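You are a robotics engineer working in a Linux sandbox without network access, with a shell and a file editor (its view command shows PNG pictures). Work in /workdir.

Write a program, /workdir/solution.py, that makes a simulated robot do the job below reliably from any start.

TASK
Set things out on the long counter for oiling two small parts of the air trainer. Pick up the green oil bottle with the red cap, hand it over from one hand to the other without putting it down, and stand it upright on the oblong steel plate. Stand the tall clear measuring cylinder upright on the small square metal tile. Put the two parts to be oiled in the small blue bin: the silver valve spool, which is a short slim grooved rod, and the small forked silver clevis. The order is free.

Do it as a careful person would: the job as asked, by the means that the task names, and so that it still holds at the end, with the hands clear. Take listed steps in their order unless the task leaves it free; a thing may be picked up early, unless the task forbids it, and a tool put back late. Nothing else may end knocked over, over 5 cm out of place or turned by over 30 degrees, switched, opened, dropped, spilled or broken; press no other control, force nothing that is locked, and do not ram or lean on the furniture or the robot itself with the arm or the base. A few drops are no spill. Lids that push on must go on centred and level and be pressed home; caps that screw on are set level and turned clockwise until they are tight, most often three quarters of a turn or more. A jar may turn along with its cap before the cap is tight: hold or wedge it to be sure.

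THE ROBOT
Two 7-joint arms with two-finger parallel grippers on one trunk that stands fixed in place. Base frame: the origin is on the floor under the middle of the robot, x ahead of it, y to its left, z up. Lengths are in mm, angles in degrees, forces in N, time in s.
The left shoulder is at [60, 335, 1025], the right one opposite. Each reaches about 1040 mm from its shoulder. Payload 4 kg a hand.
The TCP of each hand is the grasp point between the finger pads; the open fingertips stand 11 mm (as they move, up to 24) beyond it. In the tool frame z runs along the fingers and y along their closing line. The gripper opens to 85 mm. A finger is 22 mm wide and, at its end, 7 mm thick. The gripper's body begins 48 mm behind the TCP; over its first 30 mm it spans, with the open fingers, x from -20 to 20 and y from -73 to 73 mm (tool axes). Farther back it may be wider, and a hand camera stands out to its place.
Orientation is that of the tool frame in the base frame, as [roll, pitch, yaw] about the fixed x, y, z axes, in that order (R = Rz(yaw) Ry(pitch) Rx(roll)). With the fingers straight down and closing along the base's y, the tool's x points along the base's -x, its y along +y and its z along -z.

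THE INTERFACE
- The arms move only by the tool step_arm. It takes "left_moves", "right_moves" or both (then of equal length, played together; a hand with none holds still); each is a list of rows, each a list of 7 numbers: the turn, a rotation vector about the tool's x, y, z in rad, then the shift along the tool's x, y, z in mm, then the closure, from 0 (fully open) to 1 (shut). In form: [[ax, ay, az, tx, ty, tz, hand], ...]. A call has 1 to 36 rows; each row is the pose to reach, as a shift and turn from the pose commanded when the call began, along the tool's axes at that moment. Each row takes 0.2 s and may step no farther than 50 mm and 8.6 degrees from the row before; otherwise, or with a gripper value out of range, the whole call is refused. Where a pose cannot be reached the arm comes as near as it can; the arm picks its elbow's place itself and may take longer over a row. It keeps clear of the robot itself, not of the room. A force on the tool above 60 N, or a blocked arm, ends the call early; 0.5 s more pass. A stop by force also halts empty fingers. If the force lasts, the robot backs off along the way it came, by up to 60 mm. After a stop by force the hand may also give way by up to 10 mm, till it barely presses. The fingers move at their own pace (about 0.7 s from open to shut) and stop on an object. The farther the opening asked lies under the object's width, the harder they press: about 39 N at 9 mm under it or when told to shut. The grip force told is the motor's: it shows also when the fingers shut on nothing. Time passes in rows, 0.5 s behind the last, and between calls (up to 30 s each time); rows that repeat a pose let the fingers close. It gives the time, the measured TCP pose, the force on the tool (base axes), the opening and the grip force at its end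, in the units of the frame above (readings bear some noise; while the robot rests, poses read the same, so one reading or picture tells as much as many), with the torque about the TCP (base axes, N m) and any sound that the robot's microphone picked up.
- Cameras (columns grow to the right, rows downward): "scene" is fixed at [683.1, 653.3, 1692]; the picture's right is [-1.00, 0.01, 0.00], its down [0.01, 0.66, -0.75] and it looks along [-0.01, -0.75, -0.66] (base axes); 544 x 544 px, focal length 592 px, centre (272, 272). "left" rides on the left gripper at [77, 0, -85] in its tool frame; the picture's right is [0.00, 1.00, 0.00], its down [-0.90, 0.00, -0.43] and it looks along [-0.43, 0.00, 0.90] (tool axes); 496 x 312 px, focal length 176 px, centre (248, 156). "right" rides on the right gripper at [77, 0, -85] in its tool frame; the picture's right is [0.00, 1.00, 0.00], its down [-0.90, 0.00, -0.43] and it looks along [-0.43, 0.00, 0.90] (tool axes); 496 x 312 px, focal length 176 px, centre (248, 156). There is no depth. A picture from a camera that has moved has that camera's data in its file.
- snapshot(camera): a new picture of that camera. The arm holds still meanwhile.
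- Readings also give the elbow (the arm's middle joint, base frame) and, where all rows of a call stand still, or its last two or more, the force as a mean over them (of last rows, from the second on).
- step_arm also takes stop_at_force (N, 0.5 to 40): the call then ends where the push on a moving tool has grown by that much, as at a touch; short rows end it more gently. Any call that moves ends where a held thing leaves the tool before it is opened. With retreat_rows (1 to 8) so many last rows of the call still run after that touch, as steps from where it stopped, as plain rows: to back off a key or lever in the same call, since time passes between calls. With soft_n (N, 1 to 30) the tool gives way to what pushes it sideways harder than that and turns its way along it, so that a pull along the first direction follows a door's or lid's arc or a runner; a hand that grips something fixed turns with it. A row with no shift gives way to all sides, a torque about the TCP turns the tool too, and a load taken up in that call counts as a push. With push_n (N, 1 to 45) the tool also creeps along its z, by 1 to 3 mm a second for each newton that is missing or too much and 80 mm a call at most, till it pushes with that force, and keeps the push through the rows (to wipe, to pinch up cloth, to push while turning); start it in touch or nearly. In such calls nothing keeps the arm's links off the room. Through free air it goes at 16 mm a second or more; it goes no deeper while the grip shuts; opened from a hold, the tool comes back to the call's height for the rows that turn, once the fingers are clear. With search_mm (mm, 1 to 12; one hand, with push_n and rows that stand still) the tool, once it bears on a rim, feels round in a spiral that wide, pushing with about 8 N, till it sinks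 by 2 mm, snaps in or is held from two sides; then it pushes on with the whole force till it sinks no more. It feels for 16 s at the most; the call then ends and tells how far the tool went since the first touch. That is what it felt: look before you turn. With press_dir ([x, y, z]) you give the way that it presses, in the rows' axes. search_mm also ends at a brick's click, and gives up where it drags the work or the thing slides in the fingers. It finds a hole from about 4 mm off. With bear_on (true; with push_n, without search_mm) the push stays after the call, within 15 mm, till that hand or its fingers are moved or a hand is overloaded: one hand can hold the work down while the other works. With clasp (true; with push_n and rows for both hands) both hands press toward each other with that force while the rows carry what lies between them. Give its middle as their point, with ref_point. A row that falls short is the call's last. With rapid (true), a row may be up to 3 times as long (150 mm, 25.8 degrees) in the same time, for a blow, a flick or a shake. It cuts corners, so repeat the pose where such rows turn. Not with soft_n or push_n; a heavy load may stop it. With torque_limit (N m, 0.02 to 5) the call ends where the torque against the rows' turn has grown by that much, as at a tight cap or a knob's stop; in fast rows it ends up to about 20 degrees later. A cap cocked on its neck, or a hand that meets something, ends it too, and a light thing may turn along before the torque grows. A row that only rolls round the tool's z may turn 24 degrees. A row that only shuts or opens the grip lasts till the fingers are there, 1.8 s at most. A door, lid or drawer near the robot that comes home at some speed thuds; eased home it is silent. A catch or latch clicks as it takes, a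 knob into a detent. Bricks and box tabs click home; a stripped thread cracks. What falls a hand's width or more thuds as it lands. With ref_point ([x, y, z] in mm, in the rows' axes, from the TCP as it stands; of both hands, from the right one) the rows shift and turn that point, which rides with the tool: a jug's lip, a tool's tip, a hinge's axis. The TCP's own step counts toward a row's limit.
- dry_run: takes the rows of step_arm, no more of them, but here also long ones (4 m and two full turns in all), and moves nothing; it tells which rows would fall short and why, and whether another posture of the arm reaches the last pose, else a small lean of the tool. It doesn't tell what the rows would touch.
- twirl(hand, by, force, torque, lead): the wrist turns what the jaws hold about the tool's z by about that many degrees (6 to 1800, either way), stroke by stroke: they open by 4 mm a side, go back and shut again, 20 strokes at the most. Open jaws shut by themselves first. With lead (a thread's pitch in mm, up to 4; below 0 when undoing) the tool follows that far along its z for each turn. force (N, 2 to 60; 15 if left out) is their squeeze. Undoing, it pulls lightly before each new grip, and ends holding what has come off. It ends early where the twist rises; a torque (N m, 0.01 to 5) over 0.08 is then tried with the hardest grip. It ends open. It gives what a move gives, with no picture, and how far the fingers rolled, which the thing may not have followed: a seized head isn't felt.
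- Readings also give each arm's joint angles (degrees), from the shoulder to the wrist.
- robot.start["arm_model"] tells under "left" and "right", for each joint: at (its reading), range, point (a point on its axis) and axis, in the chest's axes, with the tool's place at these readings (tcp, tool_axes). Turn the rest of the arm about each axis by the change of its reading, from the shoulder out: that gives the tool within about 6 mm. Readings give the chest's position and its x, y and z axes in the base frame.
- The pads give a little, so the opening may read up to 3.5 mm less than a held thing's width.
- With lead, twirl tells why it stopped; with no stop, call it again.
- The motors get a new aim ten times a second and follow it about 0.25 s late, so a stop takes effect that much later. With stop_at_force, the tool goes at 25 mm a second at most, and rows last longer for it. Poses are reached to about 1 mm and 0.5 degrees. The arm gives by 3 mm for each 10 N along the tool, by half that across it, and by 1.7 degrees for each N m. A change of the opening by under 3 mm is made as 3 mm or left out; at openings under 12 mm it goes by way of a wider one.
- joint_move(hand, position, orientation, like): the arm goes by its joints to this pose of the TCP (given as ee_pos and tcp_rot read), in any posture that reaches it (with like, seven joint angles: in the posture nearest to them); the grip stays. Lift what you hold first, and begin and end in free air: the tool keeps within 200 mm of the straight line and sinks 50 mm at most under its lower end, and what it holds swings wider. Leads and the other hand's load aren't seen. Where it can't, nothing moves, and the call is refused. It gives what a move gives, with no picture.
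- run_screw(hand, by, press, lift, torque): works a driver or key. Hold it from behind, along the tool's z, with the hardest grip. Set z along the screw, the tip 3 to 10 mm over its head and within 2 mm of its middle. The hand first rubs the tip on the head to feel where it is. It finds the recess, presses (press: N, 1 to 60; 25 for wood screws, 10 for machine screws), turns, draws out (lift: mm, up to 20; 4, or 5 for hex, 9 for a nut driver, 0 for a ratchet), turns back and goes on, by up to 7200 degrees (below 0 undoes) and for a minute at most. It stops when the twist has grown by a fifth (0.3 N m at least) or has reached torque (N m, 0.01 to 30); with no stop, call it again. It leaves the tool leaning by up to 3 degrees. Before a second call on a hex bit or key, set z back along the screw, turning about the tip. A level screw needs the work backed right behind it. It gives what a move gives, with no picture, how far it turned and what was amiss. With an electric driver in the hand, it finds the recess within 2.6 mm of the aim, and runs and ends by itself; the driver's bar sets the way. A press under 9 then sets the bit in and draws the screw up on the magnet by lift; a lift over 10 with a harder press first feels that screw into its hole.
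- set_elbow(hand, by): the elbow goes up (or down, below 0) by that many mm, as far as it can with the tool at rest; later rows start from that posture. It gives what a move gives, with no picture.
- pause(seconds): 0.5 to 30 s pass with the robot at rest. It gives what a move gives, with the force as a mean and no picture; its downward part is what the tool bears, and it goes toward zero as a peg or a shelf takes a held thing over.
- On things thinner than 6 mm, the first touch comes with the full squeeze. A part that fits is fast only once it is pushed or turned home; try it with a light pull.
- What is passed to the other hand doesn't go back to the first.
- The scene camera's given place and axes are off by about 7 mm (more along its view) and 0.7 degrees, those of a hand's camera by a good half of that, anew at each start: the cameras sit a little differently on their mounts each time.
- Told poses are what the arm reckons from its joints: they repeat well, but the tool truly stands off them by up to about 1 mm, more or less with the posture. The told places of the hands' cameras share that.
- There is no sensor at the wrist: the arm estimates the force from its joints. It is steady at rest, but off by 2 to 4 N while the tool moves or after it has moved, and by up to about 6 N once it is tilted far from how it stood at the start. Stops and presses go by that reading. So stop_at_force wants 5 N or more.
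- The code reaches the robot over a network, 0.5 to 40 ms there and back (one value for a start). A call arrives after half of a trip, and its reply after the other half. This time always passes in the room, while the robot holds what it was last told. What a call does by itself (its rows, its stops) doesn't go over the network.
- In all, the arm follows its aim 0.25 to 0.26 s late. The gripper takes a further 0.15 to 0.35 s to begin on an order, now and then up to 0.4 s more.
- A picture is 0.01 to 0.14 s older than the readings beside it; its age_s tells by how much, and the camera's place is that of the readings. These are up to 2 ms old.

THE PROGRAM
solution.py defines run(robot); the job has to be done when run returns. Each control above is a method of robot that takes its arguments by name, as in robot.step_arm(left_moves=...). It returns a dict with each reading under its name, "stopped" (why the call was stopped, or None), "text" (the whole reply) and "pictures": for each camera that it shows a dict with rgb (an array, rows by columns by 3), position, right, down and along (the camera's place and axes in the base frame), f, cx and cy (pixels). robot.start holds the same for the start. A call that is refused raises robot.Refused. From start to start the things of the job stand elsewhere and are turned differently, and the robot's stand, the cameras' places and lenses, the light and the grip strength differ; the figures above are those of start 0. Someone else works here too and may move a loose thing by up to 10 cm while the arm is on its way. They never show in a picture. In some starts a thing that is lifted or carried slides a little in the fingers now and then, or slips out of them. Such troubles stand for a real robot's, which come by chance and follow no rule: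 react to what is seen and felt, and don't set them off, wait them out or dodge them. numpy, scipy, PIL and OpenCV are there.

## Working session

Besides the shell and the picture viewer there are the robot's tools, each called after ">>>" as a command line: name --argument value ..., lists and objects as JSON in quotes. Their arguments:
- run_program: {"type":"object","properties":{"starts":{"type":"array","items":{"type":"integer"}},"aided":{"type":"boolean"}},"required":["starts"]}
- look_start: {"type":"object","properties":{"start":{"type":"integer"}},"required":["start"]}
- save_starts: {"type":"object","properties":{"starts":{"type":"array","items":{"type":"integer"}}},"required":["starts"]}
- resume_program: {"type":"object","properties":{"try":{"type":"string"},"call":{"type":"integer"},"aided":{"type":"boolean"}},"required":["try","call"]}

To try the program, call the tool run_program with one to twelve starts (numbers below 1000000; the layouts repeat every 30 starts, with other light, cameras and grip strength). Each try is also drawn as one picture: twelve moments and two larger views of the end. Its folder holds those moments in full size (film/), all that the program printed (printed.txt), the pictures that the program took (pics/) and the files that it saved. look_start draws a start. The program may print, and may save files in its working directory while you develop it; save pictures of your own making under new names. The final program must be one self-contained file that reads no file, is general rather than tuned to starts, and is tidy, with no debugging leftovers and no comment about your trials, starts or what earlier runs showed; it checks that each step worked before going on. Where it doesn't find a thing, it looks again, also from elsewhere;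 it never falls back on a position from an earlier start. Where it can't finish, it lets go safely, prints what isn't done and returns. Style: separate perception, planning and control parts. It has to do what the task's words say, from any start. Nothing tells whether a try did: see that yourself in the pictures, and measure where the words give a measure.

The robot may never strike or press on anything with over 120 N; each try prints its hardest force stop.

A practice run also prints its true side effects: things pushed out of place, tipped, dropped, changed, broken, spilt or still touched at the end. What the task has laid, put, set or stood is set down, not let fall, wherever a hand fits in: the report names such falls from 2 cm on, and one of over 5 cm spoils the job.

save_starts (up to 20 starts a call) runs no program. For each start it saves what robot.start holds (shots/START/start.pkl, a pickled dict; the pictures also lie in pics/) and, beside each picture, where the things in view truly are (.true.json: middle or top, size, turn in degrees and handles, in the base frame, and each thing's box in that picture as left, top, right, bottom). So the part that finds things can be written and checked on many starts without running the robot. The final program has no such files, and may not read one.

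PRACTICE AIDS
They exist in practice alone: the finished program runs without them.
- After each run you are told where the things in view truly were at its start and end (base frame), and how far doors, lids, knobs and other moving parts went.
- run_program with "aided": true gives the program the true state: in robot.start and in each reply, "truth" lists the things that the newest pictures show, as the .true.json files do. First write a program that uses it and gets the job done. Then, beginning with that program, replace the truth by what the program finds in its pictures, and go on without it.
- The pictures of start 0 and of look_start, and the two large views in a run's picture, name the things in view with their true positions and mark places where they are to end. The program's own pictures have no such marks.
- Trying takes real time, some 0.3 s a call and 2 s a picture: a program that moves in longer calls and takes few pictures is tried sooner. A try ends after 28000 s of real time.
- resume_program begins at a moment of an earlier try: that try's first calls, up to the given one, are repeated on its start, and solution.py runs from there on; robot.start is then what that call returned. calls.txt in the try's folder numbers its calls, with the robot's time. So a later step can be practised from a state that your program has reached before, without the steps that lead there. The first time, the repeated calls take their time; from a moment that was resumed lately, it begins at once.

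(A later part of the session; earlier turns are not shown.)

```bash
cd /workdir/dev; wc -l parts/*; cat parts/00_head.py; cat parts/20_planning.py
```

```text
  174 parts/00_head.py
  260 parts/10_perception.py
  173 parts/15_search.py
   94 parts/17_world.py
  833 parts/20_planning.py
  456 parts/30_control.py
   66 parts/90_truth.py
 2056 total
"""Sets out the oil bottle, the measuring cylinder, the valve spool and the clevis.

Lengths are in mm and angles in degrees, in the base frame. A hand's pose is
[x, y, z, heading, pitch]: the fingers point along the heading, pitched below
the horizontal, and their closing line is level.
"""

from collections import namedtuple
from contextlib import suppress
from dataclasses import dataclass, replace
from functools import cached_property
from itertools import combinations, permutations, product

import cv2
import numpy as np
from scipy.optimize import least_squares
from scipy.sparse.csgraph import dijkstra
from scipy.spatial.transform import Rotation

# --------------------------------------------------------------------------
# The things and the robot
# --------------------------------------------------------------------------

COUNTER = 900.0
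WORK_AREA = ((404, 1080), (-780, 440))
TRAINER_FRONT = 580.0
TRAINER_GAP = 92.0
BIN_FLOOR = 3.0
BIN_INSIDE = 52.5
FULL_OPENING = 85.0
HANDS = ("left", "right")
OTHER = {"left": "right", "right": "left"}
UP = np.array([0.0, 0.0, 1.0])

SIZES = {  # in the order in which they are looked for, the plainest first
    "bottle": (68, 68, 170),
    "bin": (120, 120, 50),
    "valve": (52, 36, 36),
    "supply": (126, 80, 75),
    "plate": (140, 70, 12),
    "tile": (64, 64, 9),
    "clevis": (51, 20, 20),
    "spool": (70, 16, 16),
    "cylinder": (50, 50, 170),
}
PROFILES = {  # (height, radius) of the two vessels
    "bottle": ((0, 34), (136, 34), (153, 14.3), (170, 14.3)),
    "cylinder": ((0, 22.7), (170, 25)),
}
PARTS = ("clevis", "spool")
WEIGHTS = {"bottle": 4.5, "cylinder": 1.5, "clevis": 1.0, "spool": 1.0}
GOALS = {"bottle": "plate", "cylinder": "tile", "clevis": "bin", "spool": "bin"}
SUPPORTS = {name: ("supply", "bin", "plate", "tile") for name in PARTS} | {name: ("plate", "tile") for name in PROFILES}


def level(heading):
    """The horizontal unit vector of a heading."""
    h = np.radians(heading)
    return np.stack([np.cos(h), np.sin(h), np.zeros_like(h)], -1)


def heading_of(vector):
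    return np.degrees(np.arctan2(vector[..., 1], vector[..., 0]))


def wrap(angle, period=360.0):
    return (angle + period / 2) % period - period / 2


def length(vectors):
    return np.linalg.norm(vectors, axis=-1)


def unit(vectors):
    return vectors / np.maximum(length(vectors), 1e-9)[..., None]


def grid(*ranges):
    return np.stack(np.meshgrid(*ranges, indexing="ij"), -1)


def turn_about(axis, degrees):
    k = np.cross(np.eye(3), axis)
    angle = np.radians(degrees)[..., None, None]
    return np.eye(3) + np.sin(angle) * k + (1 - np.cos(angle)) * (k @ k)


def tool_axes(heading, pitch):
    """The tool's axes as columns, with the camera on the upper side."""
    p = np.radians(pitch)[..., None]
    x = level(heading) * np.sin(p) + UP * np.cos(p)
    z = level(heading) * np.cos(p) - UP * np.sin(p)
    return np.stack([x, np.cross(z, x), z], -1)


def pose_of(position, axes):
    angles = heading_of(axes[..., 1]) + 90, np.degrees(np.arctan2(-axes[..., 2, 2], axes[..., 2, 0]))
    return np.concatenate([position, np.stack([wrap(angles[0]), angles[1]], -1)], -1)


def pose_change(start, goal):
    return np.concatenate([(goal - start)[..., :3], wrap((goal - start)[..., 3:])], -1)


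def radius_at(name, height):
    return np.interp(height, *zip(*PROFILES[name]))


@dataclass
class Thing:
    """A thing by its middle and its long axis; a vessel's axis points to its top."""

    name: str
    centre: np.ndarray
    axis: np.ndarray

    @property
    def yaw(self):
        return heading_of(self.axis)

    @property
    def standing(self):
        return self.name in PROFILES and self.axis[2] > 0.7

    @property
    def size(self):
        size = np.array(SIZES[self.name], float)
        return size[::-1] if self.name in PROFILES and not self.standing else size

    @property
    def foot(self):
        return self.centre[2] - self.size[2] / 2

    @property
    def top(self):
        return self.centre[2] + self.size[2] / 2

    @property
    def seat(self):
        """The height at which other things rest on it or in it."""
        return self.foot + BIN_FLOOR if self.name == "bin" else self.top

    def gap_to(self, places):
        """How far places lie outside its outline, seen from above."""
        offsets = (places - self.centre) @ turn_about(UP, self.yaw)
        if self.standing:
            return length(offsets[..., :2]) - self.size[0] / 2
        outside = abs(offsets[..., :2]) - self.size[:2] / 2
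        return length(np.maximum(outside, 0)) + np.minimum(outside.max(-1), 0)


def upright(name, place, surface):
    """A vessel standing at a place on a surface of the given height."""
    return Thing(name, np.array([place[0], place[1], surface + SIZES[name][2] / 2]), UP)


def come_to_rest(thing, surface):
    """A thing as it rests on a surface once it is let go."""
    axis = UP if thing.name in PROFILES else level(thing.yaw)
    return replace(upright(thing.name, thing.centre, surface), axis=axis)


def support_of(thing, things):
    for name in SUPPORTS.get(thing.name, ()):
        if name in things and things[name].gap_to(thing.centre) < 0 and abs(things[name].seat - thing.foot) < 5:
            return name
    return "counter"


def trainer_side(things):
    """The trainer stands to the left of the supply box."""
    return things["supply"].centre[1] + TRAINER_GAP if "supply" in things else 300.0


# --------------------------------------------------------------------------
# Planning: the arms
# --------------------------------------------------------------------------

PAD_HALF_WIDTH = 11.0
ARM_WEIGHTS = (18.2, 20.4, 11.1)  # the arm's weight as shared out to its elbow, wrist and TCP
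WRIST_BALLS = np.array(
    [(0, y, -68, 20) for y in (-12, 12)]
    + [(0, y, -90, 22) for y in (-20, 20)]
    + [(-40, y, z, 15) for y in (-8, 8) for z in (-95, -110)]
    + [(84, 0, -99, 21), (55, 0, -115, 10)]
    + [(62, y, -154, 24) for y in (-30, 0, 30)]
    + [(0, 0, z, 41) for z in (-135, -170, -205, -240)]
    + [(0, 0, -275, 54), (0, 0, -310, 64)], float)


def fingertip(opening):
    """How far the fingertips stand beyond the TCP; they swing out as they shut."""
    return np.sqrt(57.0 ** 2 - (opening / 2 - 5) ** 2) - 32


def pad_balls(opening):
    tip = fingertip(opening)
    return np.array([(x, side * (opening / 2 + 3.5), tip - back, 3.5) for side in (-1, 1)
                     for x in (-7.5, 0, 7.5) for back in (3.5, 13, 24, 34)])


def hand_balls(opening):
    """Balls (x, y, z, radius) round the hand behind its pads, in the tool frame."""
    half, out = opening / 2, fingertip(opening) - fingertip(FULL_OPENING)
    links = [(10, half + 7, out - 35), (5, half + 22, out - 41), (5, 0.8 * half + 31, out - 63),
             (5, 0.5 * half + 43, 1.5 * out - 84), (10, half / 2 + 12, out / 2 - 53)]
    fingers = [(sx * x, sy * y, z, 10) for x, y, z in links for sx in (-1, 1) for sy in (-1, 1)]
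    return np.vstack([fingers, WRIST_BALLS])


def carried(balls, position, axes):
    """Balls of the tool frame at one or more poses of the tool."""
    centres = position[..., None, :] + balls[:, :3] @ np.swapaxes(axes, -1, -2)
    return np.concatenate([centres, np.broadcast_to(balls[:, 3:], centres.shape[:-1] + (1,))], -1)


class Arm:
    """Kinematics of one arm, with its elbow kept up."""

    def __init__(self, model, chest):
        self.at = np.array(model["at"])
        self.limits = np.array(model["range"])
        self.points = np.array(model["point"]) + chest
        self.axes = unit(np.array(model["axis"]))
        self.tcp = np.array(model["tcp"]) + chest
        self.tool = np.array(model["tool_axes"]).T
        tcp, self.stretched_tool, points, axes = self.forward(np.zeros(7))
        self.signs = np.sign(axes[:, 1] + axes[:, 2])
        self.shoulder = np.array([*points[0, :2], points[1, 2]])
        self.upper, self.fore, self.hand = np.diff([*points[[1, 3, 5], 2], tcp[2]])

    def forward(self, joints):
        """The tool's position and axes, and each joint's point and axis."""
        turn, shift = np.eye(3), np.zeros(joints.shape[:-1] + (3,))
        points, axes = [], []
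        for i, (point, axis) in enumerate(zip(self.points, self.axes)):
            points.append(turn @ point + shift)
            axes.append(np.broadcast_to(turn @ axis, shift.shape))
            turn = turn @ turn_about(axis, joints[..., i] - self.at[i])
            shift = points[-1] - turn @ point
        return turn @ self.tcp + shift, turn @ self.tool, np.stack(points, -2), np.stack(axes, -2)

    def inverse(self, pose, flip=False):
        """Joint angles for poses (NaN out of reach). The wrist rather bends up for a low pitch, unless flipped."""
        axes = tool_axes(pose[..., 3], pose[..., 4])
        wrist = pose[..., :3] - self.hand * axes[..., 2] - self.shoulder
        cosine = (length(wrist) ** 2 - self.upper ** 2 - self.fore ** 2) / (2 * self.upper * self.fore)
        elbow = np.arccos(np.where(abs(cosine) < 1, cosine, np.nan))
        lean = np.arctan2(length(wrist[..., :2]), wrist[..., 2]) - np.arctan2(
            self.fore * np.sin(elbow), self.upper + self.fore * np.cos(elbow))
        pan, lean, elbow = heading_of(wrist), np.degrees(lean), np.degrees(elbow)
        m = turn_about((0, 1, 0), -lean - elbow) @ turn_about(UP, -pan) @ axes @ self.stretched_tool.T
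        bias = np.clip((38 - pose[..., 4]) / 10, -0.7, 0.7) * length(m[..., :2, 2])
        s = np.where((m[..., 0, 2] < bias) != flip, -1.0, 1.0)
        twist, bend, roll = np.degrees([np.arctan2(s * m[..., 1, 2], s * m[..., 0, 2]),
                                        s * np.arccos(np.clip(m[..., 2, 2], -1, 1)),
                                        np.arctan2(s * m[..., 2, 1], -s * m[..., 2, 0])])
        return np.stack([pan, lean, 0 * pan, elbow, twist, bend, roll], -1) * self.signs

    def slack(self, joints):
        """Degrees left to each joint's end, a stretched elbow counting as one."""
        slack = np.minimum(joints - self.limits[:, 0], self.limits[:, 1] - joints)
        slack[..., 3] = np.minimum(slack[..., 3], joints[..., 3] - 12)
        return np.nan_to_num(slack, nan=-1.0)

    def follow(self, joints, poses):
        """The postures that step_arm runs through along rows of poses: it turns the joints least."""
        track = []
        joints = np.broadcast_to(joints, (len(poses), 7))
        for pose in poses.transpose(1, 0, 2):
            for _ in range(2):
                position, axes, points, hinges = self.forward(joints)
                turn = np.cross(axes, tool_axes(pose[:, 3], pose[:, 4]), axis=1).sum(-1) / 2
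                error = np.hstack([(pose[:, :3] - position) / 300, turn])
                rates = np.concatenate([np.cross(hinges, position[:, None] - points) / 300, hinges], -1)
                pull = np.linalg.solve(rates.transpose(0, 2, 1) @ rates + 1e-4 * np.eye(6), error[..., None])
                joints = joints + np.clip(np.degrees(rates @ pull)[..., 0], -20, 20)
            track.append(joints)
        return np.stack(track, 1)

    def moment(self, joints, weight):
        """The moment (N m) of the arm and its load about the shoulder."""
        position, _, points, _ = self.forward(joints)
        elbow, wrist, tcp = (length((p - self.shoulder)[..., :2]) / 1000
                             for p in (points[..., 3, :], points[..., 5, :], position))
        return ARM_WEIGHTS[0] * elbow + ARM_WEIGHTS[1] * wrist + (ARM_WEIGHTS[2] + weight) * tcp

    def balls(self, joints, opening, load=None):
        """Balls round the arm, and round the pads with their load, in the base frame."""
        position, axes, points, _ = self.forward(joints)
        links = [points[..., a, :] + share * (points[..., b, :] - points[..., a, :])
                 for a, b, count in ((0, 1, 2), (1, 3, 7), (3, 5, 6))
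                 for share in np.arange(count) / count]
        links = np.stack(links, -2)
        links = np.concatenate([links, np.full(links.shape[:-1] + (1,), 62.0)], -1)
        ends = pad_balls(opening) if load is None else np.vstack([pad_balls(opening), load.balls])
        return (np.concatenate([links, carried(hand_balls(opening), position, axes)], -2),
                carried(ends, position, axes))


# --------------------------------------------------------------------------
# Planning: free space and paths
# --------------------------------------------------------------------------

TRAVEL_MARGIN = 18.0
HAUL_MARGIN = 12.0
SKIM = 7.0  # a part may pass over things that much closer, so that it never is high over the bin
LEAST_MARGIN = 2.5
AMPLE_MARGIN = 35.0
LEAST_SLACK = 5.0
EASY_MOMENT = 31.0
MOST_MOMENT = 34.0
PATH_TRIES = 1500
HALT_BEFORE = 120.0
CARRY_STEP = 12.0
DETOURS = (0, -40, 40, -85, 85, -145, 145, -220, 220)
SAFE_FROM_EDGE = WORK_AREA[0][0] + 120
FURNITURE = [("post", (-10, 0, 0, 0, 0, 60, 0, 2000)), ("bench end", (1100, -1330, 0, 500, 500, 0, 0, 2000))]
UNSEEN_THINGS = (900, 0, 0, 520, 1000, 0, 0, COUNTER + 182)

Leg = namedtuple("Leg", "position axes joints bound_for")


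def prisms_of(thing):
    """Upright prisms (x, y, yaw, half length, half width, rounding, foot, top) round a thing."""
    (x, y), (a, b) = thing.centre[:2], thing.size[:2] / 2
    if thing.name == "bottle" and thing.standing:
        return [(x, y, 0, 0, 0, r, thing.foot, thing.foot + h) for r, h in ((a, 141), (25, 149), (15, 170))]
    if thing.standing:
        return [(x, y, 0, 0, 0, a, thing.foot, thing.top)]
    if thing.name == "bin":
        wall = (a - BIN_INSIDE) / 2
        return [(*(thing.centre + (a - wall) * level(yaw))[:2], yaw, wall, a, 0, thing.foot, thing.top)
                for yaw in thing.yaw + np.arange(0, 360, 90)]
    return [(x, y, thing.yaw, a, b, 0, thing.foot, thing.top)]


def prism_gap(balls, prism):
    x, y, yaw, a, b, rounding, foot, top = prism
    c, s, _ = level(yaw)
    dx, dy = balls[..., 0] - x, balls[..., 1] - y
    u, v = abs(c * dx + s * dy) - a, abs(c * dy - s * dx) - b
    side = np.hypot(np.maximum(u, 0), np.maximum(v, 0)) + np.minimum(np.maximum(u, v), 0) - rounding
    over = np.maximum(balls[..., 2] - top, foot - balls[..., 2])
    gap = np.hypot(np.maximum(side, 0), np.maximum(over, 0)) + np.minimum(np.maximum(side, over), 0)
    return (gap - balls[..., 3]).min(-1)


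def ball_gap(these, those):
    a, b = these[..., :3], those[..., :3]
    squares = (a ** 2).sum(-1)[..., :, None] + (b ** 2).sum(-1)[..., None, :] - 2 * a @ np.swapaxes(b, -1, -2)
    return (np.sqrt(np.maximum(squares, 0)) - these[..., :, None, 3] - those[..., None, :, 3]).min((-1, -2))


def between(start, goal, step, turn=4.0):
    """Poses at even steps of at most so many mm and degrees, up to the goal."""
    count = max(1, int(np.ceil(max(length((goal - start)[:3]) / step, length((goal - start)[3:]) / turn))))
< truncated lines 367-763 >
...s.get("bottle") and support_of(thing, self.things) == "counter"
        return np.append(needed * max(length(spoke) - LIFTING_REACH, 0) * unit(spoke), (0, 0))

    def choose(self, hand, grip, thing, poses, merits=0.0, other=None):
        """The best of some poses at a thing, for coming or going empty and for rising or sinking with it."""
        space, touch = self.space(hand, thing.name, other), ("counter", support_of(thing, self.things))
        empty = np.stack([backed_off(poses, share * APPROACH) for share in (0, 0.3, 0.65, 1)], 1)
        draw = self.draw(hand, thing)
        if length(draw) > LONGEST_DRAW:
            return Choice()
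        loaded = np.stack([poses, raised(poses, grip.lift * (other is None))], 1) + draw
        scores = self.space(hand, thing.name).rate(loaded, grip.width, None if grip.name in PARTS else grip, touch)
        able = np.isfinite(scores)
        if able.any():
            scores[able] = np.minimum(scores[able], space.rate(empty[able], grip.opening, touch=touch))
        scores += grip.merit + merits - 0.25 * length(draw) - self.shunned(hand, poses)
        return Choice(scores.max(), hand, grip, poses[scores.argmax()])

    # Ways to take and to leave things

    def stand(self, hand, grip, thing, heading=None, other=None):
        """The best pose at which a grip meets an upright vessel, near a heading if one is given."""
        headings = self.space(hand).outward(thing.centre) + np.arange(-90, 91, 7.5)
        merits = 0.0 if heading is None else -0.12 * abs(wrap(headings - heading))
        return self.choose(hand, grip, thing, grip.poses(thing.centre, headings, grip.upright_pitch), merits, other)

    def on_goal(self, name, along=0.0):
        goal = self.things[GOALS[name]]
        return upright(name, goal.centre + along * goal.axis, goal.top)

    def onto_goal(self, hand, grip, heading=None):
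        """The best pose for standing a vessel on its goal; on the plate a little nearer if that is far."""
        choices = [self.stand(hand, grip, self.on_goal(grip.name), heading)]
        if grip.name == "bottle" and choices[0].score < 5:
            plate = self.things["plate"]
            nearer = np.sign((self.arms[hand].shoulder - plate.centre) @ plate.axis)
            for along in (PLATE_LEEWAY / 2, PLATE_LEEWAY):
                choice = self.stand(hand, grip, self.on_goal("bottle", nearer * along), heading)
                choices.append(replace(choice, score=choice.score - 0.3 * along))
        return best(choices)

    @cached_property
    def with_spool_in_bin(self):
        """The state in which the spool, the more awkward part, lies where it is best laid."""
        take = "spool" in self.things and not in_place("spool", self.things) and self.part_transfer("spool")
        return self.having(come_to_rest(take.leave.thing, self.things["bin"].seat)) if take else self

    def into_bin(self, hand, grip, heading=None):
        """The best pose at which to let a part go in the bin: low, and leaving room for the other."""
        box = self.things["bin"]
        alone = grip.name == "spool" and not in_place("clevis", self.things)
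        space = (self if grip.name == "spool" else self.with_spool_in_bin).space(hand, grip.name)
        pitches = (90, 75, 60) if grip.endwise else (np.degrees(np.arctan2(abs(grip.axis[0]), abs(grip.axis[2]))),)
        options, merits = [], []
        for turn, pitch, aside, ahead in product(range(0, 360, 45), pitches, range(-24, 25, 8), (0, 14)):
            along, across = level(box.yaw + turn + np.array([0, 90]))
            if not (grip.endwise and ahead):
                shift = aside * along if grip.endwise else aside * across + ahead * along
                pose = grip.poses(box.centre + shift, box.yaw + turn, pitch)
                pose[2] = box.seat + grip.hang(pitch)
                options.append(pose)
                merits.append(0.7 * alone * min(abs(aside), 16))
        options = np.array(options)
        merits = np.array(merits) - self.shunned(hand, options)
        if heading is not None:
            outward = space.outward(box.centre)
            merits = merits - 0.08 * abs(wrap(options[:, 3] - outward) - wrap(heading - outward))
        choice = Choice()
        for drop, cost in DROP_COSTS.items():
            if choice.score < AMPLE_MARGIN - cost:
                rows = np.stack([raised(options, height) for height in (drop, 25, 45, OVER_BIN)], 1)
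                scores = space.rate(rows, grip.width + 6, grip, ("counter",), 8.0)
                scores += merits - cost
                choice = best([choice, Choice(scores.max(), hand, grip, rows[scores.argmax(), 0])])
        return choice

    def put_aside(self, hand, grip, pose):
        """The nearest pose at which a load can be left on bare counter."""
        space = self.space(hand)
        pitch = grip.upright_pitch if grip.name in PROFILES else pose[4]
        radius = (SIZES[grip.name][0] + 1) / 2
        choice = Choice()
        for distance, direction in [(0, 0), *product((30, 60, 100, 160), range(0, 360, 45))]:
            place = pose[:3] + tool_axes(pose[3], pose[4]) @ grip.centre + distance * level(direction)
            place[2] = COUNTER + SIZES[grip.name][2] / 2
            bare = space.ground_gap(place) > radius + min(distance / 2, 15)
            if bare and place[0] > min(pose[0] - 10, SAFE_FROM_EDGE) and choice.score < 25 - 0.5 * distance:
                headings = np.append(pose[3], space.outward(place) + np.arange(-60, 61, 20))
                merits = -0.5 * distance - 0.3 * np.minimum(abs(wrap(headings - pose[3])), 60)
                poses = grip.poses(place, headings, pitch)
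                choice = best([choice, self.choose(hand, grip, Thing(grip.name, place, UP), poses, merits)])
        return choice

    # Whole transfers

    def part_transfer(self, name):
        return next(filter(None, (self.part_transfer_with(name, *kind) for kind in PART_GRIPS)), Choice())

    def part_transfer_with(self, name, play, shifts, tip_gaps, leeway):
        part, plans = self.things[name], []
        for hand in HANDS:
            takes = []
            for endwise, pitch, ahead, tip_gap in product((False, True), (90, 80, 70, 60, 50, 42), shifts, tip_gaps):
                grip = part_grip(name, endwise, pitch, play, ahead, tip_gap)
                poses = grip.poses(part.centre, part.yaw + 90 * endwise + np.array([0, 180]), pitch)
                takes.append(replace(self, leeway=leeway).choose(hand, grip, part, poses))
            for take in sorted(filter(None, takes), key=lambda choice: -choice.score)[:3]:
                if take.score > best(plans).score - 3:
                    leave = self.into_bin(hand, take.grip, take.pose[3])
                    plans.append(replace(take, score=jointly(take.score, 10 + leave.score), leave=leave))
        return best(plans)

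    def vessel_transfer(self, name, aside=None):
        """One hand moves a standing vessel onto its goal, or to a place aside."""
        plans = []
        for hand, pitch in product(self.hands_for(name), (10, 18, 25, 32)):
            grip = vessel_grip(name, HIGH_GRIPS[name], pitch)
            take = self.stand(hand, grip, self.things[name])
            if take:
                leave = self.stand(hand, grip, aside) if aside else self.onto_goal(hand, grip)
                plans.append(replace(take, score=jointly(take.score, leave.score), leave=leave, aside=aside))
        return best(plans)

    def bottle_transfer(self):
        """One hand takes the bottle high or low; the other takes it over there where it is free."""
        high = [vessel_grip("bottle", HIGH_GRIPS["bottle"], pitch) for pitch in (8, 15, 22)]
        low = [vessel_grip("bottle", LOW_GRIP, pitch) for pitch in (10, 14, 18)]
        plans = []
        for giver, (first, second) in product(HANDS, ((high, low), (low, high))):
            take = best(self.stand(giver, grip, self.things["bottle"]) for grip in first)
            if take:
                leave = best(self.onto_goal(OTHER[giver], grip) for grip in second)
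                score = jointly(take.score, leave.score) + 30 * (giver == self.giver)
                plans.append(replace(take, score=score, leave=leave))
        return best(plans)

    def righting(self, name):
        """One hand takes a lying vessel from above, to stand it up nearby."""
        vessel, plans = self.things[name], []
        for hand, height, pitch in product(self.hands_for(name), (80, 60, 100), (4, 12, 20)):
            grip = vessel_grip(name, height, pitch)
            poses = grip.poses(vessel.centre, [vessel.yaw], pitch + 90)
            take = self.choose(hand, grip, vessel, poses, -0.2 * abs(height - 80))
            plans.append(replace(take, aside=vessel))
        return best(plans)

    def transfer(self, name):
        if name in PARTS:
            return self.part_transfer(name)
        if not self.things[name].standing:
            return self.righting(name)
        return self.bottle_transfer() if name == "bottle" and not self.keeper else self.vessel_transfer(name)

    def detour(self, side, start, goal):
        """A penalty for a way of the bottle that is roundabout or high."""
        space = self.space(side.hand, "bottle")
        poses = space.haul(space.arm.inverse(start), start, goal, side.grip, "plate")
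        if poses is None:
            return 100.0
        return 0.08 * max(length(np.diff(poses[:, :3], axis=0)).sum() - length((goal - start)[:3]) - 25, 0)

    def meeting(self, take, start):
        """The pose in which the giver offers the bottle: low, over bare counter and on its way."""
        giver, receiver = take, take.leave
        places = grid(np.arange(520.0, 821, 60), np.arange(-420, 241, 60), (0, 60, 140)).reshape(-1, 3)
        costs = 0.25 * places[:, 2] + 0.03 * sum(length((places - side.pose[:3])[:, :2]) for side in (giver, receiver))
        costs += 0.6 * np.clip(60 - self.space(giver.hand, "bottle").ground_gap(places), 0, 40)
        places[:, 2] += COUNTER + giver.grip.carry_heights[0] + SIZES["bottle"][2] / 2
        sides = []
        for side in (giver, receiver):
            headings = (-1 if side.hand == "left" else 1) * np.array([20, 35, 50, 65, 80])
            poses = side.grip.poses(places[:, None], headings + np.zeros((len(places), 1)), side.grip.upright_pitch)
            rows = np.stack([poses, backed_off(poses, APPROACH)], -2).reshape(-1, 2, 5)
            space = self.space(side.hand, "bottle")
            scores = np.minimum(space.rate(rows, FULL_OPENING), space.rate(rows[:, :1], side.grip.width, side.grip))
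            sides.append((poses, scores.reshape(poses.shape[:2]) - self.shunned(side.hand, poses)))
        (gives, give_scores), (takes, take_scores) = sides
        scores = np.minimum(give_scores[:, :, None], take_scores[:, None, :]) - costs[:, None, None]
        scores -= 0.4 * np.maximum(110 - abs(gives[:, :, None, 3] - takes[:, None, :, 3]), 0)
        plans = {}
        for index in np.argsort(-scores, axis=None)[:200]:
            place, i, j = np.unravel_index(index, scores.shape)
            score, give, get = scores[place, i, j], gives[place, i], takes[place, j]
            if len(plans) == MEETINGS_TRIED or score <= best(plans.values()).score:
                break
            pair = [np.vstack(self.arms[hand].balls(self.arms[hand].inverse(pose), FULL_OPENING))
                    for hand, pose in ((giver.hand, give), (receiver.hand, get))]
            if place not in plans and ball_gap(*pair) > 4:
                score -= self.detour(giver, start, give) + self.detour(receiver, get, receiver.grip.hovering(receiver.pose))
                plans[place] = Choice(score, giver.hand, giver.grip, give)
        return best(plans.values())

    def take_over(self, hand, held, bottle, other):
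        """The best way to take the bottle above or below the grip in which the other hand holds it."""
        below = min(LOW_GRIP, held.height - GRIP_SPACING + 3)
        above = max(HIGH_GRIPS["bottle"], held.height + GRIP_SPACING - 3)
        plans = []
        for height, pitch in product((below, above), (4, 10, 14, 18, 22)):
            grip = vessel_grip("bottle", height, pitch)
            take = 18 < height < HIGHEST_HOLD["bottle"] - 6 and self.stand(hand, grip, bottle, other=other)
            if take:
                plans.append(replace(take, score=jointly(take.score + 12, self.onto_goal(hand, grip).score)))
        return best(plans)

    # The order

    def best_order(self, names):
        """The open transfers as choices, in the order whose worst step is best."""
        known = {}

        def steps(order):
            for i, name in enumerate(order):
                moved = tuple(sorted(set(order[:i]) & set(PROFILES)))
                if (name, moved) not in known:
                    known[name, moved] = self.having(*map(self.on_goal, moved)).transfer(name)
                yield name, known[name, moved]

        def rating(order):
            scores = np.maximum([choice.score for _, choice in steps(order)], -1000)
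            rolls_about = set(PARTS) <= set(order) and order.index("spool") < order.index("clevis")
            return scores.mean() + min(scores.min(), 20) - 3 * rolls_about

        return dict(steps(max(permutations(names), key=rating)))

    def making_way(self, name):
        """A vessel's move to a free place after which a transfer that can't be done now can be done."""
        plans = []
        places = grid(np.arange(530.0, 831, 75), np.arange(-490, 211, 70), [COUNTER]).reshape(-1, 3)
        for vessel in (self.things[other] for other in PROFILES if other in self.things):
            out_of_reach = upright(vessel.name, (5000, 0), COUNTER)
            if not vessel.standing or not (vessel.name == name or self.having(out_of_reach).transfer(name)):
                continue
            free = places[self.space("left", vessel.name).ground_gap(places) > 65]
            for place in free[np.argsort(length(free - vessel.centre))]:
                after = self.having(upright(vessel.name, place, COUNTER))
                score = after.transfer(name).score
                if score > best(plans).score and GOALS[vessel.name] in self.things:
                    move = self.vessel_transfer(vessel.name, after.things[vessel.name])
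                    plans.append(replace(move, score=min(move.score, score, after.transfer(vessel.name).score)))
                if best(plans).score > 12:
                    break
        return best(plans)

    def next_take(self, names):
        """What to take next, and how."""
        steps = self.best_order(names)
        for name, choice in steps.items():
            if not choice and not self.transfer(name):
                move = self.making_way(name)
                if move:
                    return move
        return next(filter(None, map(self.transfer, steps)), Choice())
```

```bash
cd /workdir/dev; cat parts/30_control.py
```

```text
# --------------------------------------------------------------------------
# Control: the arms
# --------------------------------------------------------------------------

SQUEEZE = 11.0
TOUCH_FORCE = 6.0
BUMP_FORCE = 12.0
MOST_ROWS = 36
REFUSED = "was refused a move"


class Setback(Exception):
    """A step didn't work out; the job gets the hands free, looks again and plans anew."""


class Body:
    """The two arms: their readings, their loads and their elementary moves."""

    def __init__(self, robot):
        self.robot = robot
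        self.reading = robot.start
        chest = np.array(robot.start["chest position"])
        self.arms = {hand: Arm(robot.start["arm_model"][hand], chest) for hand in HANDS}
        self.closure = dict.fromkeys(HANDS, 0.0)
        self.held = dict.fromkeys(HANDS)

    def joints(self, hand):
        return np.array(self.reading[f"{hand}_joint angles"])

    def opening(self, hand):
        return min(self.reading[f"{hand}_opening"], FULL_OPENING)

    def tool(self, hand):
        axes = Rotation.from_euler("xyz", self.reading[f"{hand}_tcp_rot"], degrees=True).as_matrix()
        return np.array(self.reading[f"{hand}_ee_pos"]), axes

    def pose(self, hand):
        return pose_of(*self.tool(hand))

    def load(self, hand):
        return self.held[hand].thing_at(*self.tool(hand))

    def balls(self, hand, loaded=True):
        load = self.held[hand] if loaded else None
        return np.vstack(self.arms[hand].balls(self.joints(hand), self.opening(hand), load))

    def feels(self, hand, grip):
        """Whether the fingers stand as they do with that grip's thing between them."""
        return -6 < self.opening(hand) - grip.width < 5

    def call(self, control, **arguments):
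        """Runs a control and gives the reason why it stopped early, if it did."""
        try:
            self.reading = control(**arguments)
        except self.robot.Refused as refusal:
            return f"{REFUSED}: {refusal}"
        return self.reading["stopped"]

    def glide_through(self, hand, poses, feel=None):
        """Moves the tool through poses, one a row; with feel, only until it meets that force."""
        for first in range(0, len(poses), MOST_ROWS):
            some, (position, axes) = poses[first:first + MOST_ROWS], self.tool(hand)
            turns = Rotation.from_matrix(axes.T @ tool_axes(some[:, 3], some[:, 4])).as_rotvec()
            rows = np.column_stack([turns, (some[:, :3] - position) @ axes, np.full(len(some), self.closure[hand])])
            options = {"stop_at_force": feel} if feel else {}
            stopped = self.call(self.robot.step_arm, **{f"{hand}_moves": rows.tolist()}, **options)
            if stopped:
                return stopped
        return None

    def glide(self, hand, pose, step=12.0, feel=None):
        start = self.pose(hand)
        return self.glide_through(hand, between(start, start + pose_change(start, pose), step), feel)

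    def swing(self, hand, leg):
        angles = Rotation.from_matrix(leg.axes).as_euler("xyz", degrees=True)
        return self.call(self.robot.joint_move, hand=hand, position=leg.position.tolist(),
                         orientation=angles.tolist(), like=leg.joints.tolist())

    def set_opening(self, hand, opening):
        closure = float(np.clip(1 - opening / FULL_OPENING, 0, 1))
        if closure != self.closure[hand]:
            self.closure[hand] = closure
            self.call(self.robot.step_arm, **{f"{hand}_moves": [[0, 0, 0, 0, 0, 0, closure]] * 3})


# --------------------------------------------------------------------------
# Control: the job
# --------------------------------------------------------------------------

LOOKOUTS = (
    {"left": ((430, 150, 1250, 0, 65), (670, 130, 1220, -8, 55), (560, 10, 1210, -65, 62)),
     "right": ((430, -430, 1250, 0, 65), (620, -470, 1230, -10, 50), (580, -230, 1210, 65, 62))},
    {"left": ((470, 260, 1150, -20, 75), (770, 200, 1150, -5, 55), (700, -40, 1150, -30, 55)),
     "right": ((450, -150, 1150, 25, 75), (760, -300, 1150, 0, 55), (560, -600, 1150, -25, 70))},
)
MOST_ROUNDS = 30
MOST_STAGES = 45
MOST_LEGS = 15
TRIES = 3


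class Job:
    """Does the four transfers, looking before, during and after each step."""

    def __init__(self, robot):
        self.body = Body(robot)
        self.world = World()
        self.giver = None
        self.keeper = None
        self.failures = []
        self.ways_out = {}
        self.second_thoughts = 2

    @property
    def planner(self):
        return Planner(self.body.arms, self.world.things, self.giver, self.keeper, self.failures)

    def space(self, hand, blind=False):
        return Space(self.body.arms[hand], self.world.things, self.body.balls(OTHER[hand]), blind)

    # Looking

    def snap(self, camera):
        picture = self.body.robot.snapshot(camera=camera)["pictures"][camera]
        return self.world.view(camera, picture, np.vstack([self.body.balls(hand, loaded=False) for hand in HANDS]))

    def look(self):
        """Brings the things and the loads up to date, and tells whether anything has changed."""
        body, views = self.body, [self.snap(camera) for camera in CAMERAS]
        changed, loads = False, {}
        for hand, grip in body.held.items():
            if grip:
                load, (position, axes) = body.load(hand), body.tool(hand)
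                loads[grip.name] = seen = self.world.in_hand(load, axes, views) if grip.name in PROFILES else load
                if seen is not load:
                    body.held[hand] = replace(grip, centre=(seen.centre - position) @ axes, axis=seen.axis @ axes)
                    changed = True
        return self.world.update(views, loads) or changed

    def survey(self):
        """Looks from several places for the things that aren't known, and from others if that isn't enough."""
        views = []
        for lookouts in LOOKOUTS:
            missing = [name for name in SIZES if name not in self.world.things]
            if not missing:
                return
            for hand in HANDS if self.world.things else ():
                with suppress(Setback):
                    self.park(hand)
            for hand in HANDS:
                self.body.set_opening(hand, FULL_OPENING)
                for pose in (*lookouts[hand], PARKED[hand]):
                    with suppress(Setback):
                        self.travel(hand, np.array(pose, float), blind=True)
                        views.append(self.snap(hand))
            views.append(self.snap("scene"))
            self.world.find(missing, views)

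    # Moving

    def check(self, hand, stopped=None):
        """Raises a setback if a hand has lost its load or a move was cut short."""
        for holder, grip in self.body.held.items():
            if grip and not self.body.feels(holder, grip):
                self.body.held[holder] = None
                opening = FULL_OPENING if grip.name in PROFILES else grip.width
                self.ways_out.setdefault(holder, (opening, raised(self.body.pose(holder), 130)))
                raise Setback(f"the {holder} hand has no hold of the {grip.name}")
        if stopped:
            raise Setback(f"the {hand} hand {stopped}")

    def travel(self, hand, pose, blind=False, watch=None):
        """Takes an empty hand to a pose through free air; calls watch at the halts on the way."""
        body, barred, legs = self.body, [], []
        for _ in range(MOST_LEGS):
            legs = legs or self.space(hand, blind).legs(body.joints(hand), pose, body.opening(hand), barred, watch)
            if not legs:
                break
            leg = legs.pop(0)
            stopped = body.swing(hand, leg)
            if stopped and stopped.startswith(REFUSED):
                barred, legs = [*barred, leg.bound_for], []
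                continue
            self.check(hand, stopped)
            if not legs:
                return
            if watch and watch():
                legs = []
        raise Setback(f"the {hand} hand has no free way")

    def park(self, hand):
        if length(pose_change(self.body.pose(hand), PARKED[hand])) > 10:
            self.travel(hand, PARKED[hand])

    def withdraw(self, hand):
        """Opens a hand and takes it out by the way that was noted for it."""
        if hand in self.ways_out:
            opening, pose = self.ways_out.pop(hand)
            self.body.held[hand] = None
            self.body.set_opening(hand, opening)
            if self.body.glide(hand, pose):
                self.body.glide(hand, pose, 4.0, BUMP_FORCE)

    def way(self, hand, aim, support):
        """The choice of aim that the load can be hauled to, and the poses on the way there."""
        grip, start = self.body.held[hand], self.body.pose(hand)
        for _ in range(2 * TRIES):
            choice = (support is None or support in self.world.things) and aim(grip, start)
            if not choice:
                break
            goal = grip.hovering(choice.pose)
            if length(pose_change(start, goal)) < 4:
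                return choice, ()
            poses = self.space(hand).haul(self.body.joints(hand), start, goal, grip, support)
            if poses is not None:
                return choice, poses
            self.failures.append((hand, choice.pose))
        raise Setback(f"the {hand} hand has no free way for the {grip.name}")

    def carry(self, hand, aim, support=None, fussy=True):
        """Takes a load in stages to just over the pose that aim chooses, and gives that choice."""
        body, poses = self.body, None
        for _ in range(MOST_STAGES):
            if self.look() or poses is None:
                if fussy and body.held[hand].precarious:
                    raise Setback(f"the load has slid too far in the {hand} hand")
                choice, poses = self.way(hand, aim, support)
            if not len(poses):
                if support and not self.world.confirm(support):
                    raise Setback(f"the {support} isn't seen from close by")
                return choice
            stage, poses = np.split(poses, [self.space(hand).stage(poses, choice.grip)])
            self.check(hand, body.glide_through(hand, stage))
            if length((body.pose(hand) - stage[-1])[:3]) > 10:
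                self.fail(choice, "falls short")
        raise Setback(f"the {hand} hand doesn't get there")

    def fail(self, choice, how):
        self.failures.append((choice.hand, choice.pose))
        raise Setback(f"the {choice.hand} hand {how} with the {choice.grip.name}")

    # Skills

    def grasp(self, choice, locate):
        """Comes up to a thing, correcting by what locate gives after each look, and shuts the fingers on it."""
        body, hand, grip = self.body, choice.hand, choice.grip
        planned, door = locate(), backed_off(choice.pose, APPROACH)

        def aim():
            thing = locate()
            turn = 0 if thing.standing else wrap(thing.yaw - planned.yaw, 180)
            if length(thing.centre - planned.centre) > 9 or abs(turn) > 12:
                raise Setback(f"the {grip.name} isn't where it was")
            return grip.poses(thing.centre, choice.pose[3] + turn, choice.pose[4])

        def watch():
            changed = self.look()
            aim()
            return changed

        body.set_opening(hand, grip.opening)
        try:
            self.travel(hand, door, watch=watch)
        except Setback:
            self.failures.append((hand, choice.pose))
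            raise
        for distance in (35, 0):
            self.look()
            pose = backed_off(aim(), distance)
            if grip.name in self.world.things and not self.world.confirm(grip.name):
                raise Setback(f"the {grip.name} isn't seen from close by")
            self.ways_out[hand] = grip.opening, door
            body.glide(hand, pose, 8.0, BUMP_FORCE)
            self.check(hand)
            if length((body.pose(hand) - pose)[:3]) > 4:
                self.fail(choice, "can't get at its place")
        body.set_opening(hand, grip.width + 5)
        body.set_opening(hand, grip.width - SQUEEZE)
        if not body.feels(hand, grip):
            if body.opening(hand) < grip.width - SQUEEZE + 3:
                self.world.forget(grip.name)
            self.fail(choice, "has missed its grip")
        body.held[hand] = grip

    def pick_up(self, choice):
        hand, name = choice.hand, choice.grip.name
        self.park(OTHER[hand])
        self.grasp(choice, lambda: self.world.things[name])
        draw = self.planner.draw(hand, self.world.things[name])
        del self.world.things[name], self.ways_out[hand]
        pose = self.body.pose(hand) + draw
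        if length(draw) > 0:
            self.check(hand, self.body.glide(hand, pose, 4.0))
        self.check(hand, self.body.glide(hand, raised(pose, choice.grip.lift), 7.0))

    def hand_over(self, take):
        """The giver offers the bottle over the counter, and lets go once the other hand holds it."""
        body, giver, receiver = self.body, take.hand, OTHER[take.hand]
        self.giver = giver
        meeting = self.planner.meeting(take, body.pose(giver))
        if not meeting:
            self.fail(take, "finds no place to meet the other")
        self.carry(giver, lambda grip, _: meeting.adapted_to(grip))
        choice = self.planner.take_over(receiver, body.held[giver], body.load(giver), body.balls(giver, loaded=False))
        if not choice:
            self.fail(meeting, "leaves the other no room")
        self.grasp(choice, lambda: body.load(giver))
        del self.ways_out[receiver]
        self.ways_out[giver] = FULL_OPENING, backed_off(body.pose(giver), APPROACH)
        self.withdraw(giver)
        self.check(receiver)
        self.look()
        if body.load(receiver).foot < COUNTER + 3:
            raise Setback("the bottle has sunk onto the counter")
        self.keeper = receiver

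    def set_down(self, choice):
        """Sinks a load until it rests, lets go and backs off."""
        body, hand, pose = self.body, choice.hand, choice.pose.copy()
        surface = pose[2] - choice.grip.hang(pose[4])
        for _ in range(TRIES):
            stopped = body.pose(hand)[2] > pose[2] + 10 and body.glide(hand, raised(pose, 9), 4.0, TOUCH_FORCE)
            stopped = stopped or body.glide(hand, raised(pose, -12), 1.0, TOUCH_FORCE)
            self.check(hand)
            if not stopped or body.pose(hand)[2] > pose[2] + 4:
                self.look()
                pose[2] = surface + body.held[hand].hang(pose[4])
            if body.pose(hand)[2] < pose[2] + 4:
                return self.release(hand, surface, choice.grip.opening, backed_off(body.pose(hand), APPROACH))
        return self.fail(choice, "meets something on the way down")

    def release(self, hand, surface, opening, way_out):
        load = self.body.load(hand)
        self.ways_out[hand] = opening, way_out
        self.withdraw(hand)
        self.world.things[load.name] = come_to_rest(load, surface)
        self.look()
        self.world.confirm(load.name)

    def stand_on_goal(self, hand):
        goal = GOALS[self.body.held[hand].name]
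        self.set_down(self.carry(hand, lambda grip, start: self.planner.onto_goal(hand, grip, start[3]), goal))

    def lay_in_bin(self, hand):
        body = self.body
        choice = self.carry(hand, lambda grip, start: self.planner.into_bin(hand, grip, start[3]), "bin")
        body.glide(hand, raised(choice.pose, -1), 3.0, TOUCH_FORCE)
        self.check(hand)
        floor = self.world.things["bin"].seat
        if body.pose(hand)[2] > max(choice.pose[2] + 4, floor + choice.grip.hang(choice.pose[4]) + 17):
            body.glide(hand, choice.grip.hovering(choice.pose), 8.0)
            self.fail(choice, "meets something in the bin")
        self.release(hand, floor, choice.grip.width + 6, raised(choice.pose, OVER_BIN))

    def put_aside(self, hand, place=None):
        """Leaves a load on bare counter: at a place, or as near as can be."""
        def aim(grip, start):
            planner = self.planner
            return planner.stand(hand, grip, place, start[3]) if place else planner.put_aside(hand, grip, start)

        self.set_down(self.carry(hand, aim, fussy=False))

    def insist(self, hand, action, *arguments):
        """Does something with a load, and again after a setback while the hand still holds it."""
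        for tries_left in reversed(range(TRIES)):
            try:
                return action(*arguments)
            except Setback as setback:
                if not (tries_left and self.body.held[hand]):
                    raise
                print(f"Trying again: {setback}.")
                self.withdraw(OTHER[hand])

    def transfer(self, choice):
        hand, name = choice.hand, choice.grip.name
        self.pick_up(choice)
        if choice.aside:
            return self.put_aside(hand, choice.aside if choice.aside.standing else None)
        if choice.leave.hand != hand:
            self.insist(hand, self.hand_over, choice)
            self.park(hand)
            hand = OTHER[hand]
        return self.insist(hand, self.lay_in_bin if name in PARTS else self.stand_on_goal, hand)

    # The whole

    def undone(self):
        things = self.world.things
        return [name for name in GOALS if not in_place(name, things) or (name == "bottle" and not self.keeper)]

    def get_free(self):
        """Leaves any load in a safe place and takes both hands out from among the things."""
        for hand in list(self.ways_out):
            self.withdraw(hand)
        for hand in HANDS:
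            if self.body.held[hand]:
                try:
                    self.park(OTHER[hand])
                    self.insist(hand, self.put_aside, hand)
                except Setback:
                    self.let_down(hand)

    def let_down(self, hand):
        """Sinks a load straight down until it meets something, and lets go there."""
        body = self.body
        if body.held[hand]:
            pose = body.pose(hand)
            pose[2] = COUNTER + body.held[hand].hang(pose[4]) - 10
            body.glide(hand, pose, 2.0, TOUCH_FORCE)
            self.ways_out[hand] = body.held[hand].opening, backed_off(body.pose(hand), APPROACH)
        self.withdraw(hand)

    def round(self):
        """Does the next open step, or checks the result; tells whether there is nothing left to do."""
        if any(name not in self.world.things for name in (*GOALS, *GOALS.values())):
            self.survey()
        names = [name for name in self.undone() if {name, GOALS[name]} <= set(self.world.things)]
        choice = names and self.planner.next_take(names)
        if choice:
            self.transfer(choice)
            return False
        undone = self.undone()
        for hand in HANDS:
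            self.park(hand)
        self.look()
        for name in GOALS:
            self.world.confirm(name)
        if undone and self.second_thoughts:
            self.second_thoughts -= 1
            for name in undone:
                self.world.things.pop(name, None)
            return False
        return self.undone() == undone

    def do(self):
        for _ in range(MOST_ROUNDS):
            try:
                if self.round():
                    break
            except Setback as setback:
                print(f"Planning anew: {setback}.")
                self.get_free()
                self.look()


def run(robot):
    job = Job(robot)
    try:
        job.do()
    except Exception as error:
        print(f"Giving up: {error!r}.")
        for hand in HANDS:
            job.let_down(hand)
    for name in job.undone():
        print(f"Not done: the {name} isn't known to be set out on or in the {GOALS[name]}.")
```

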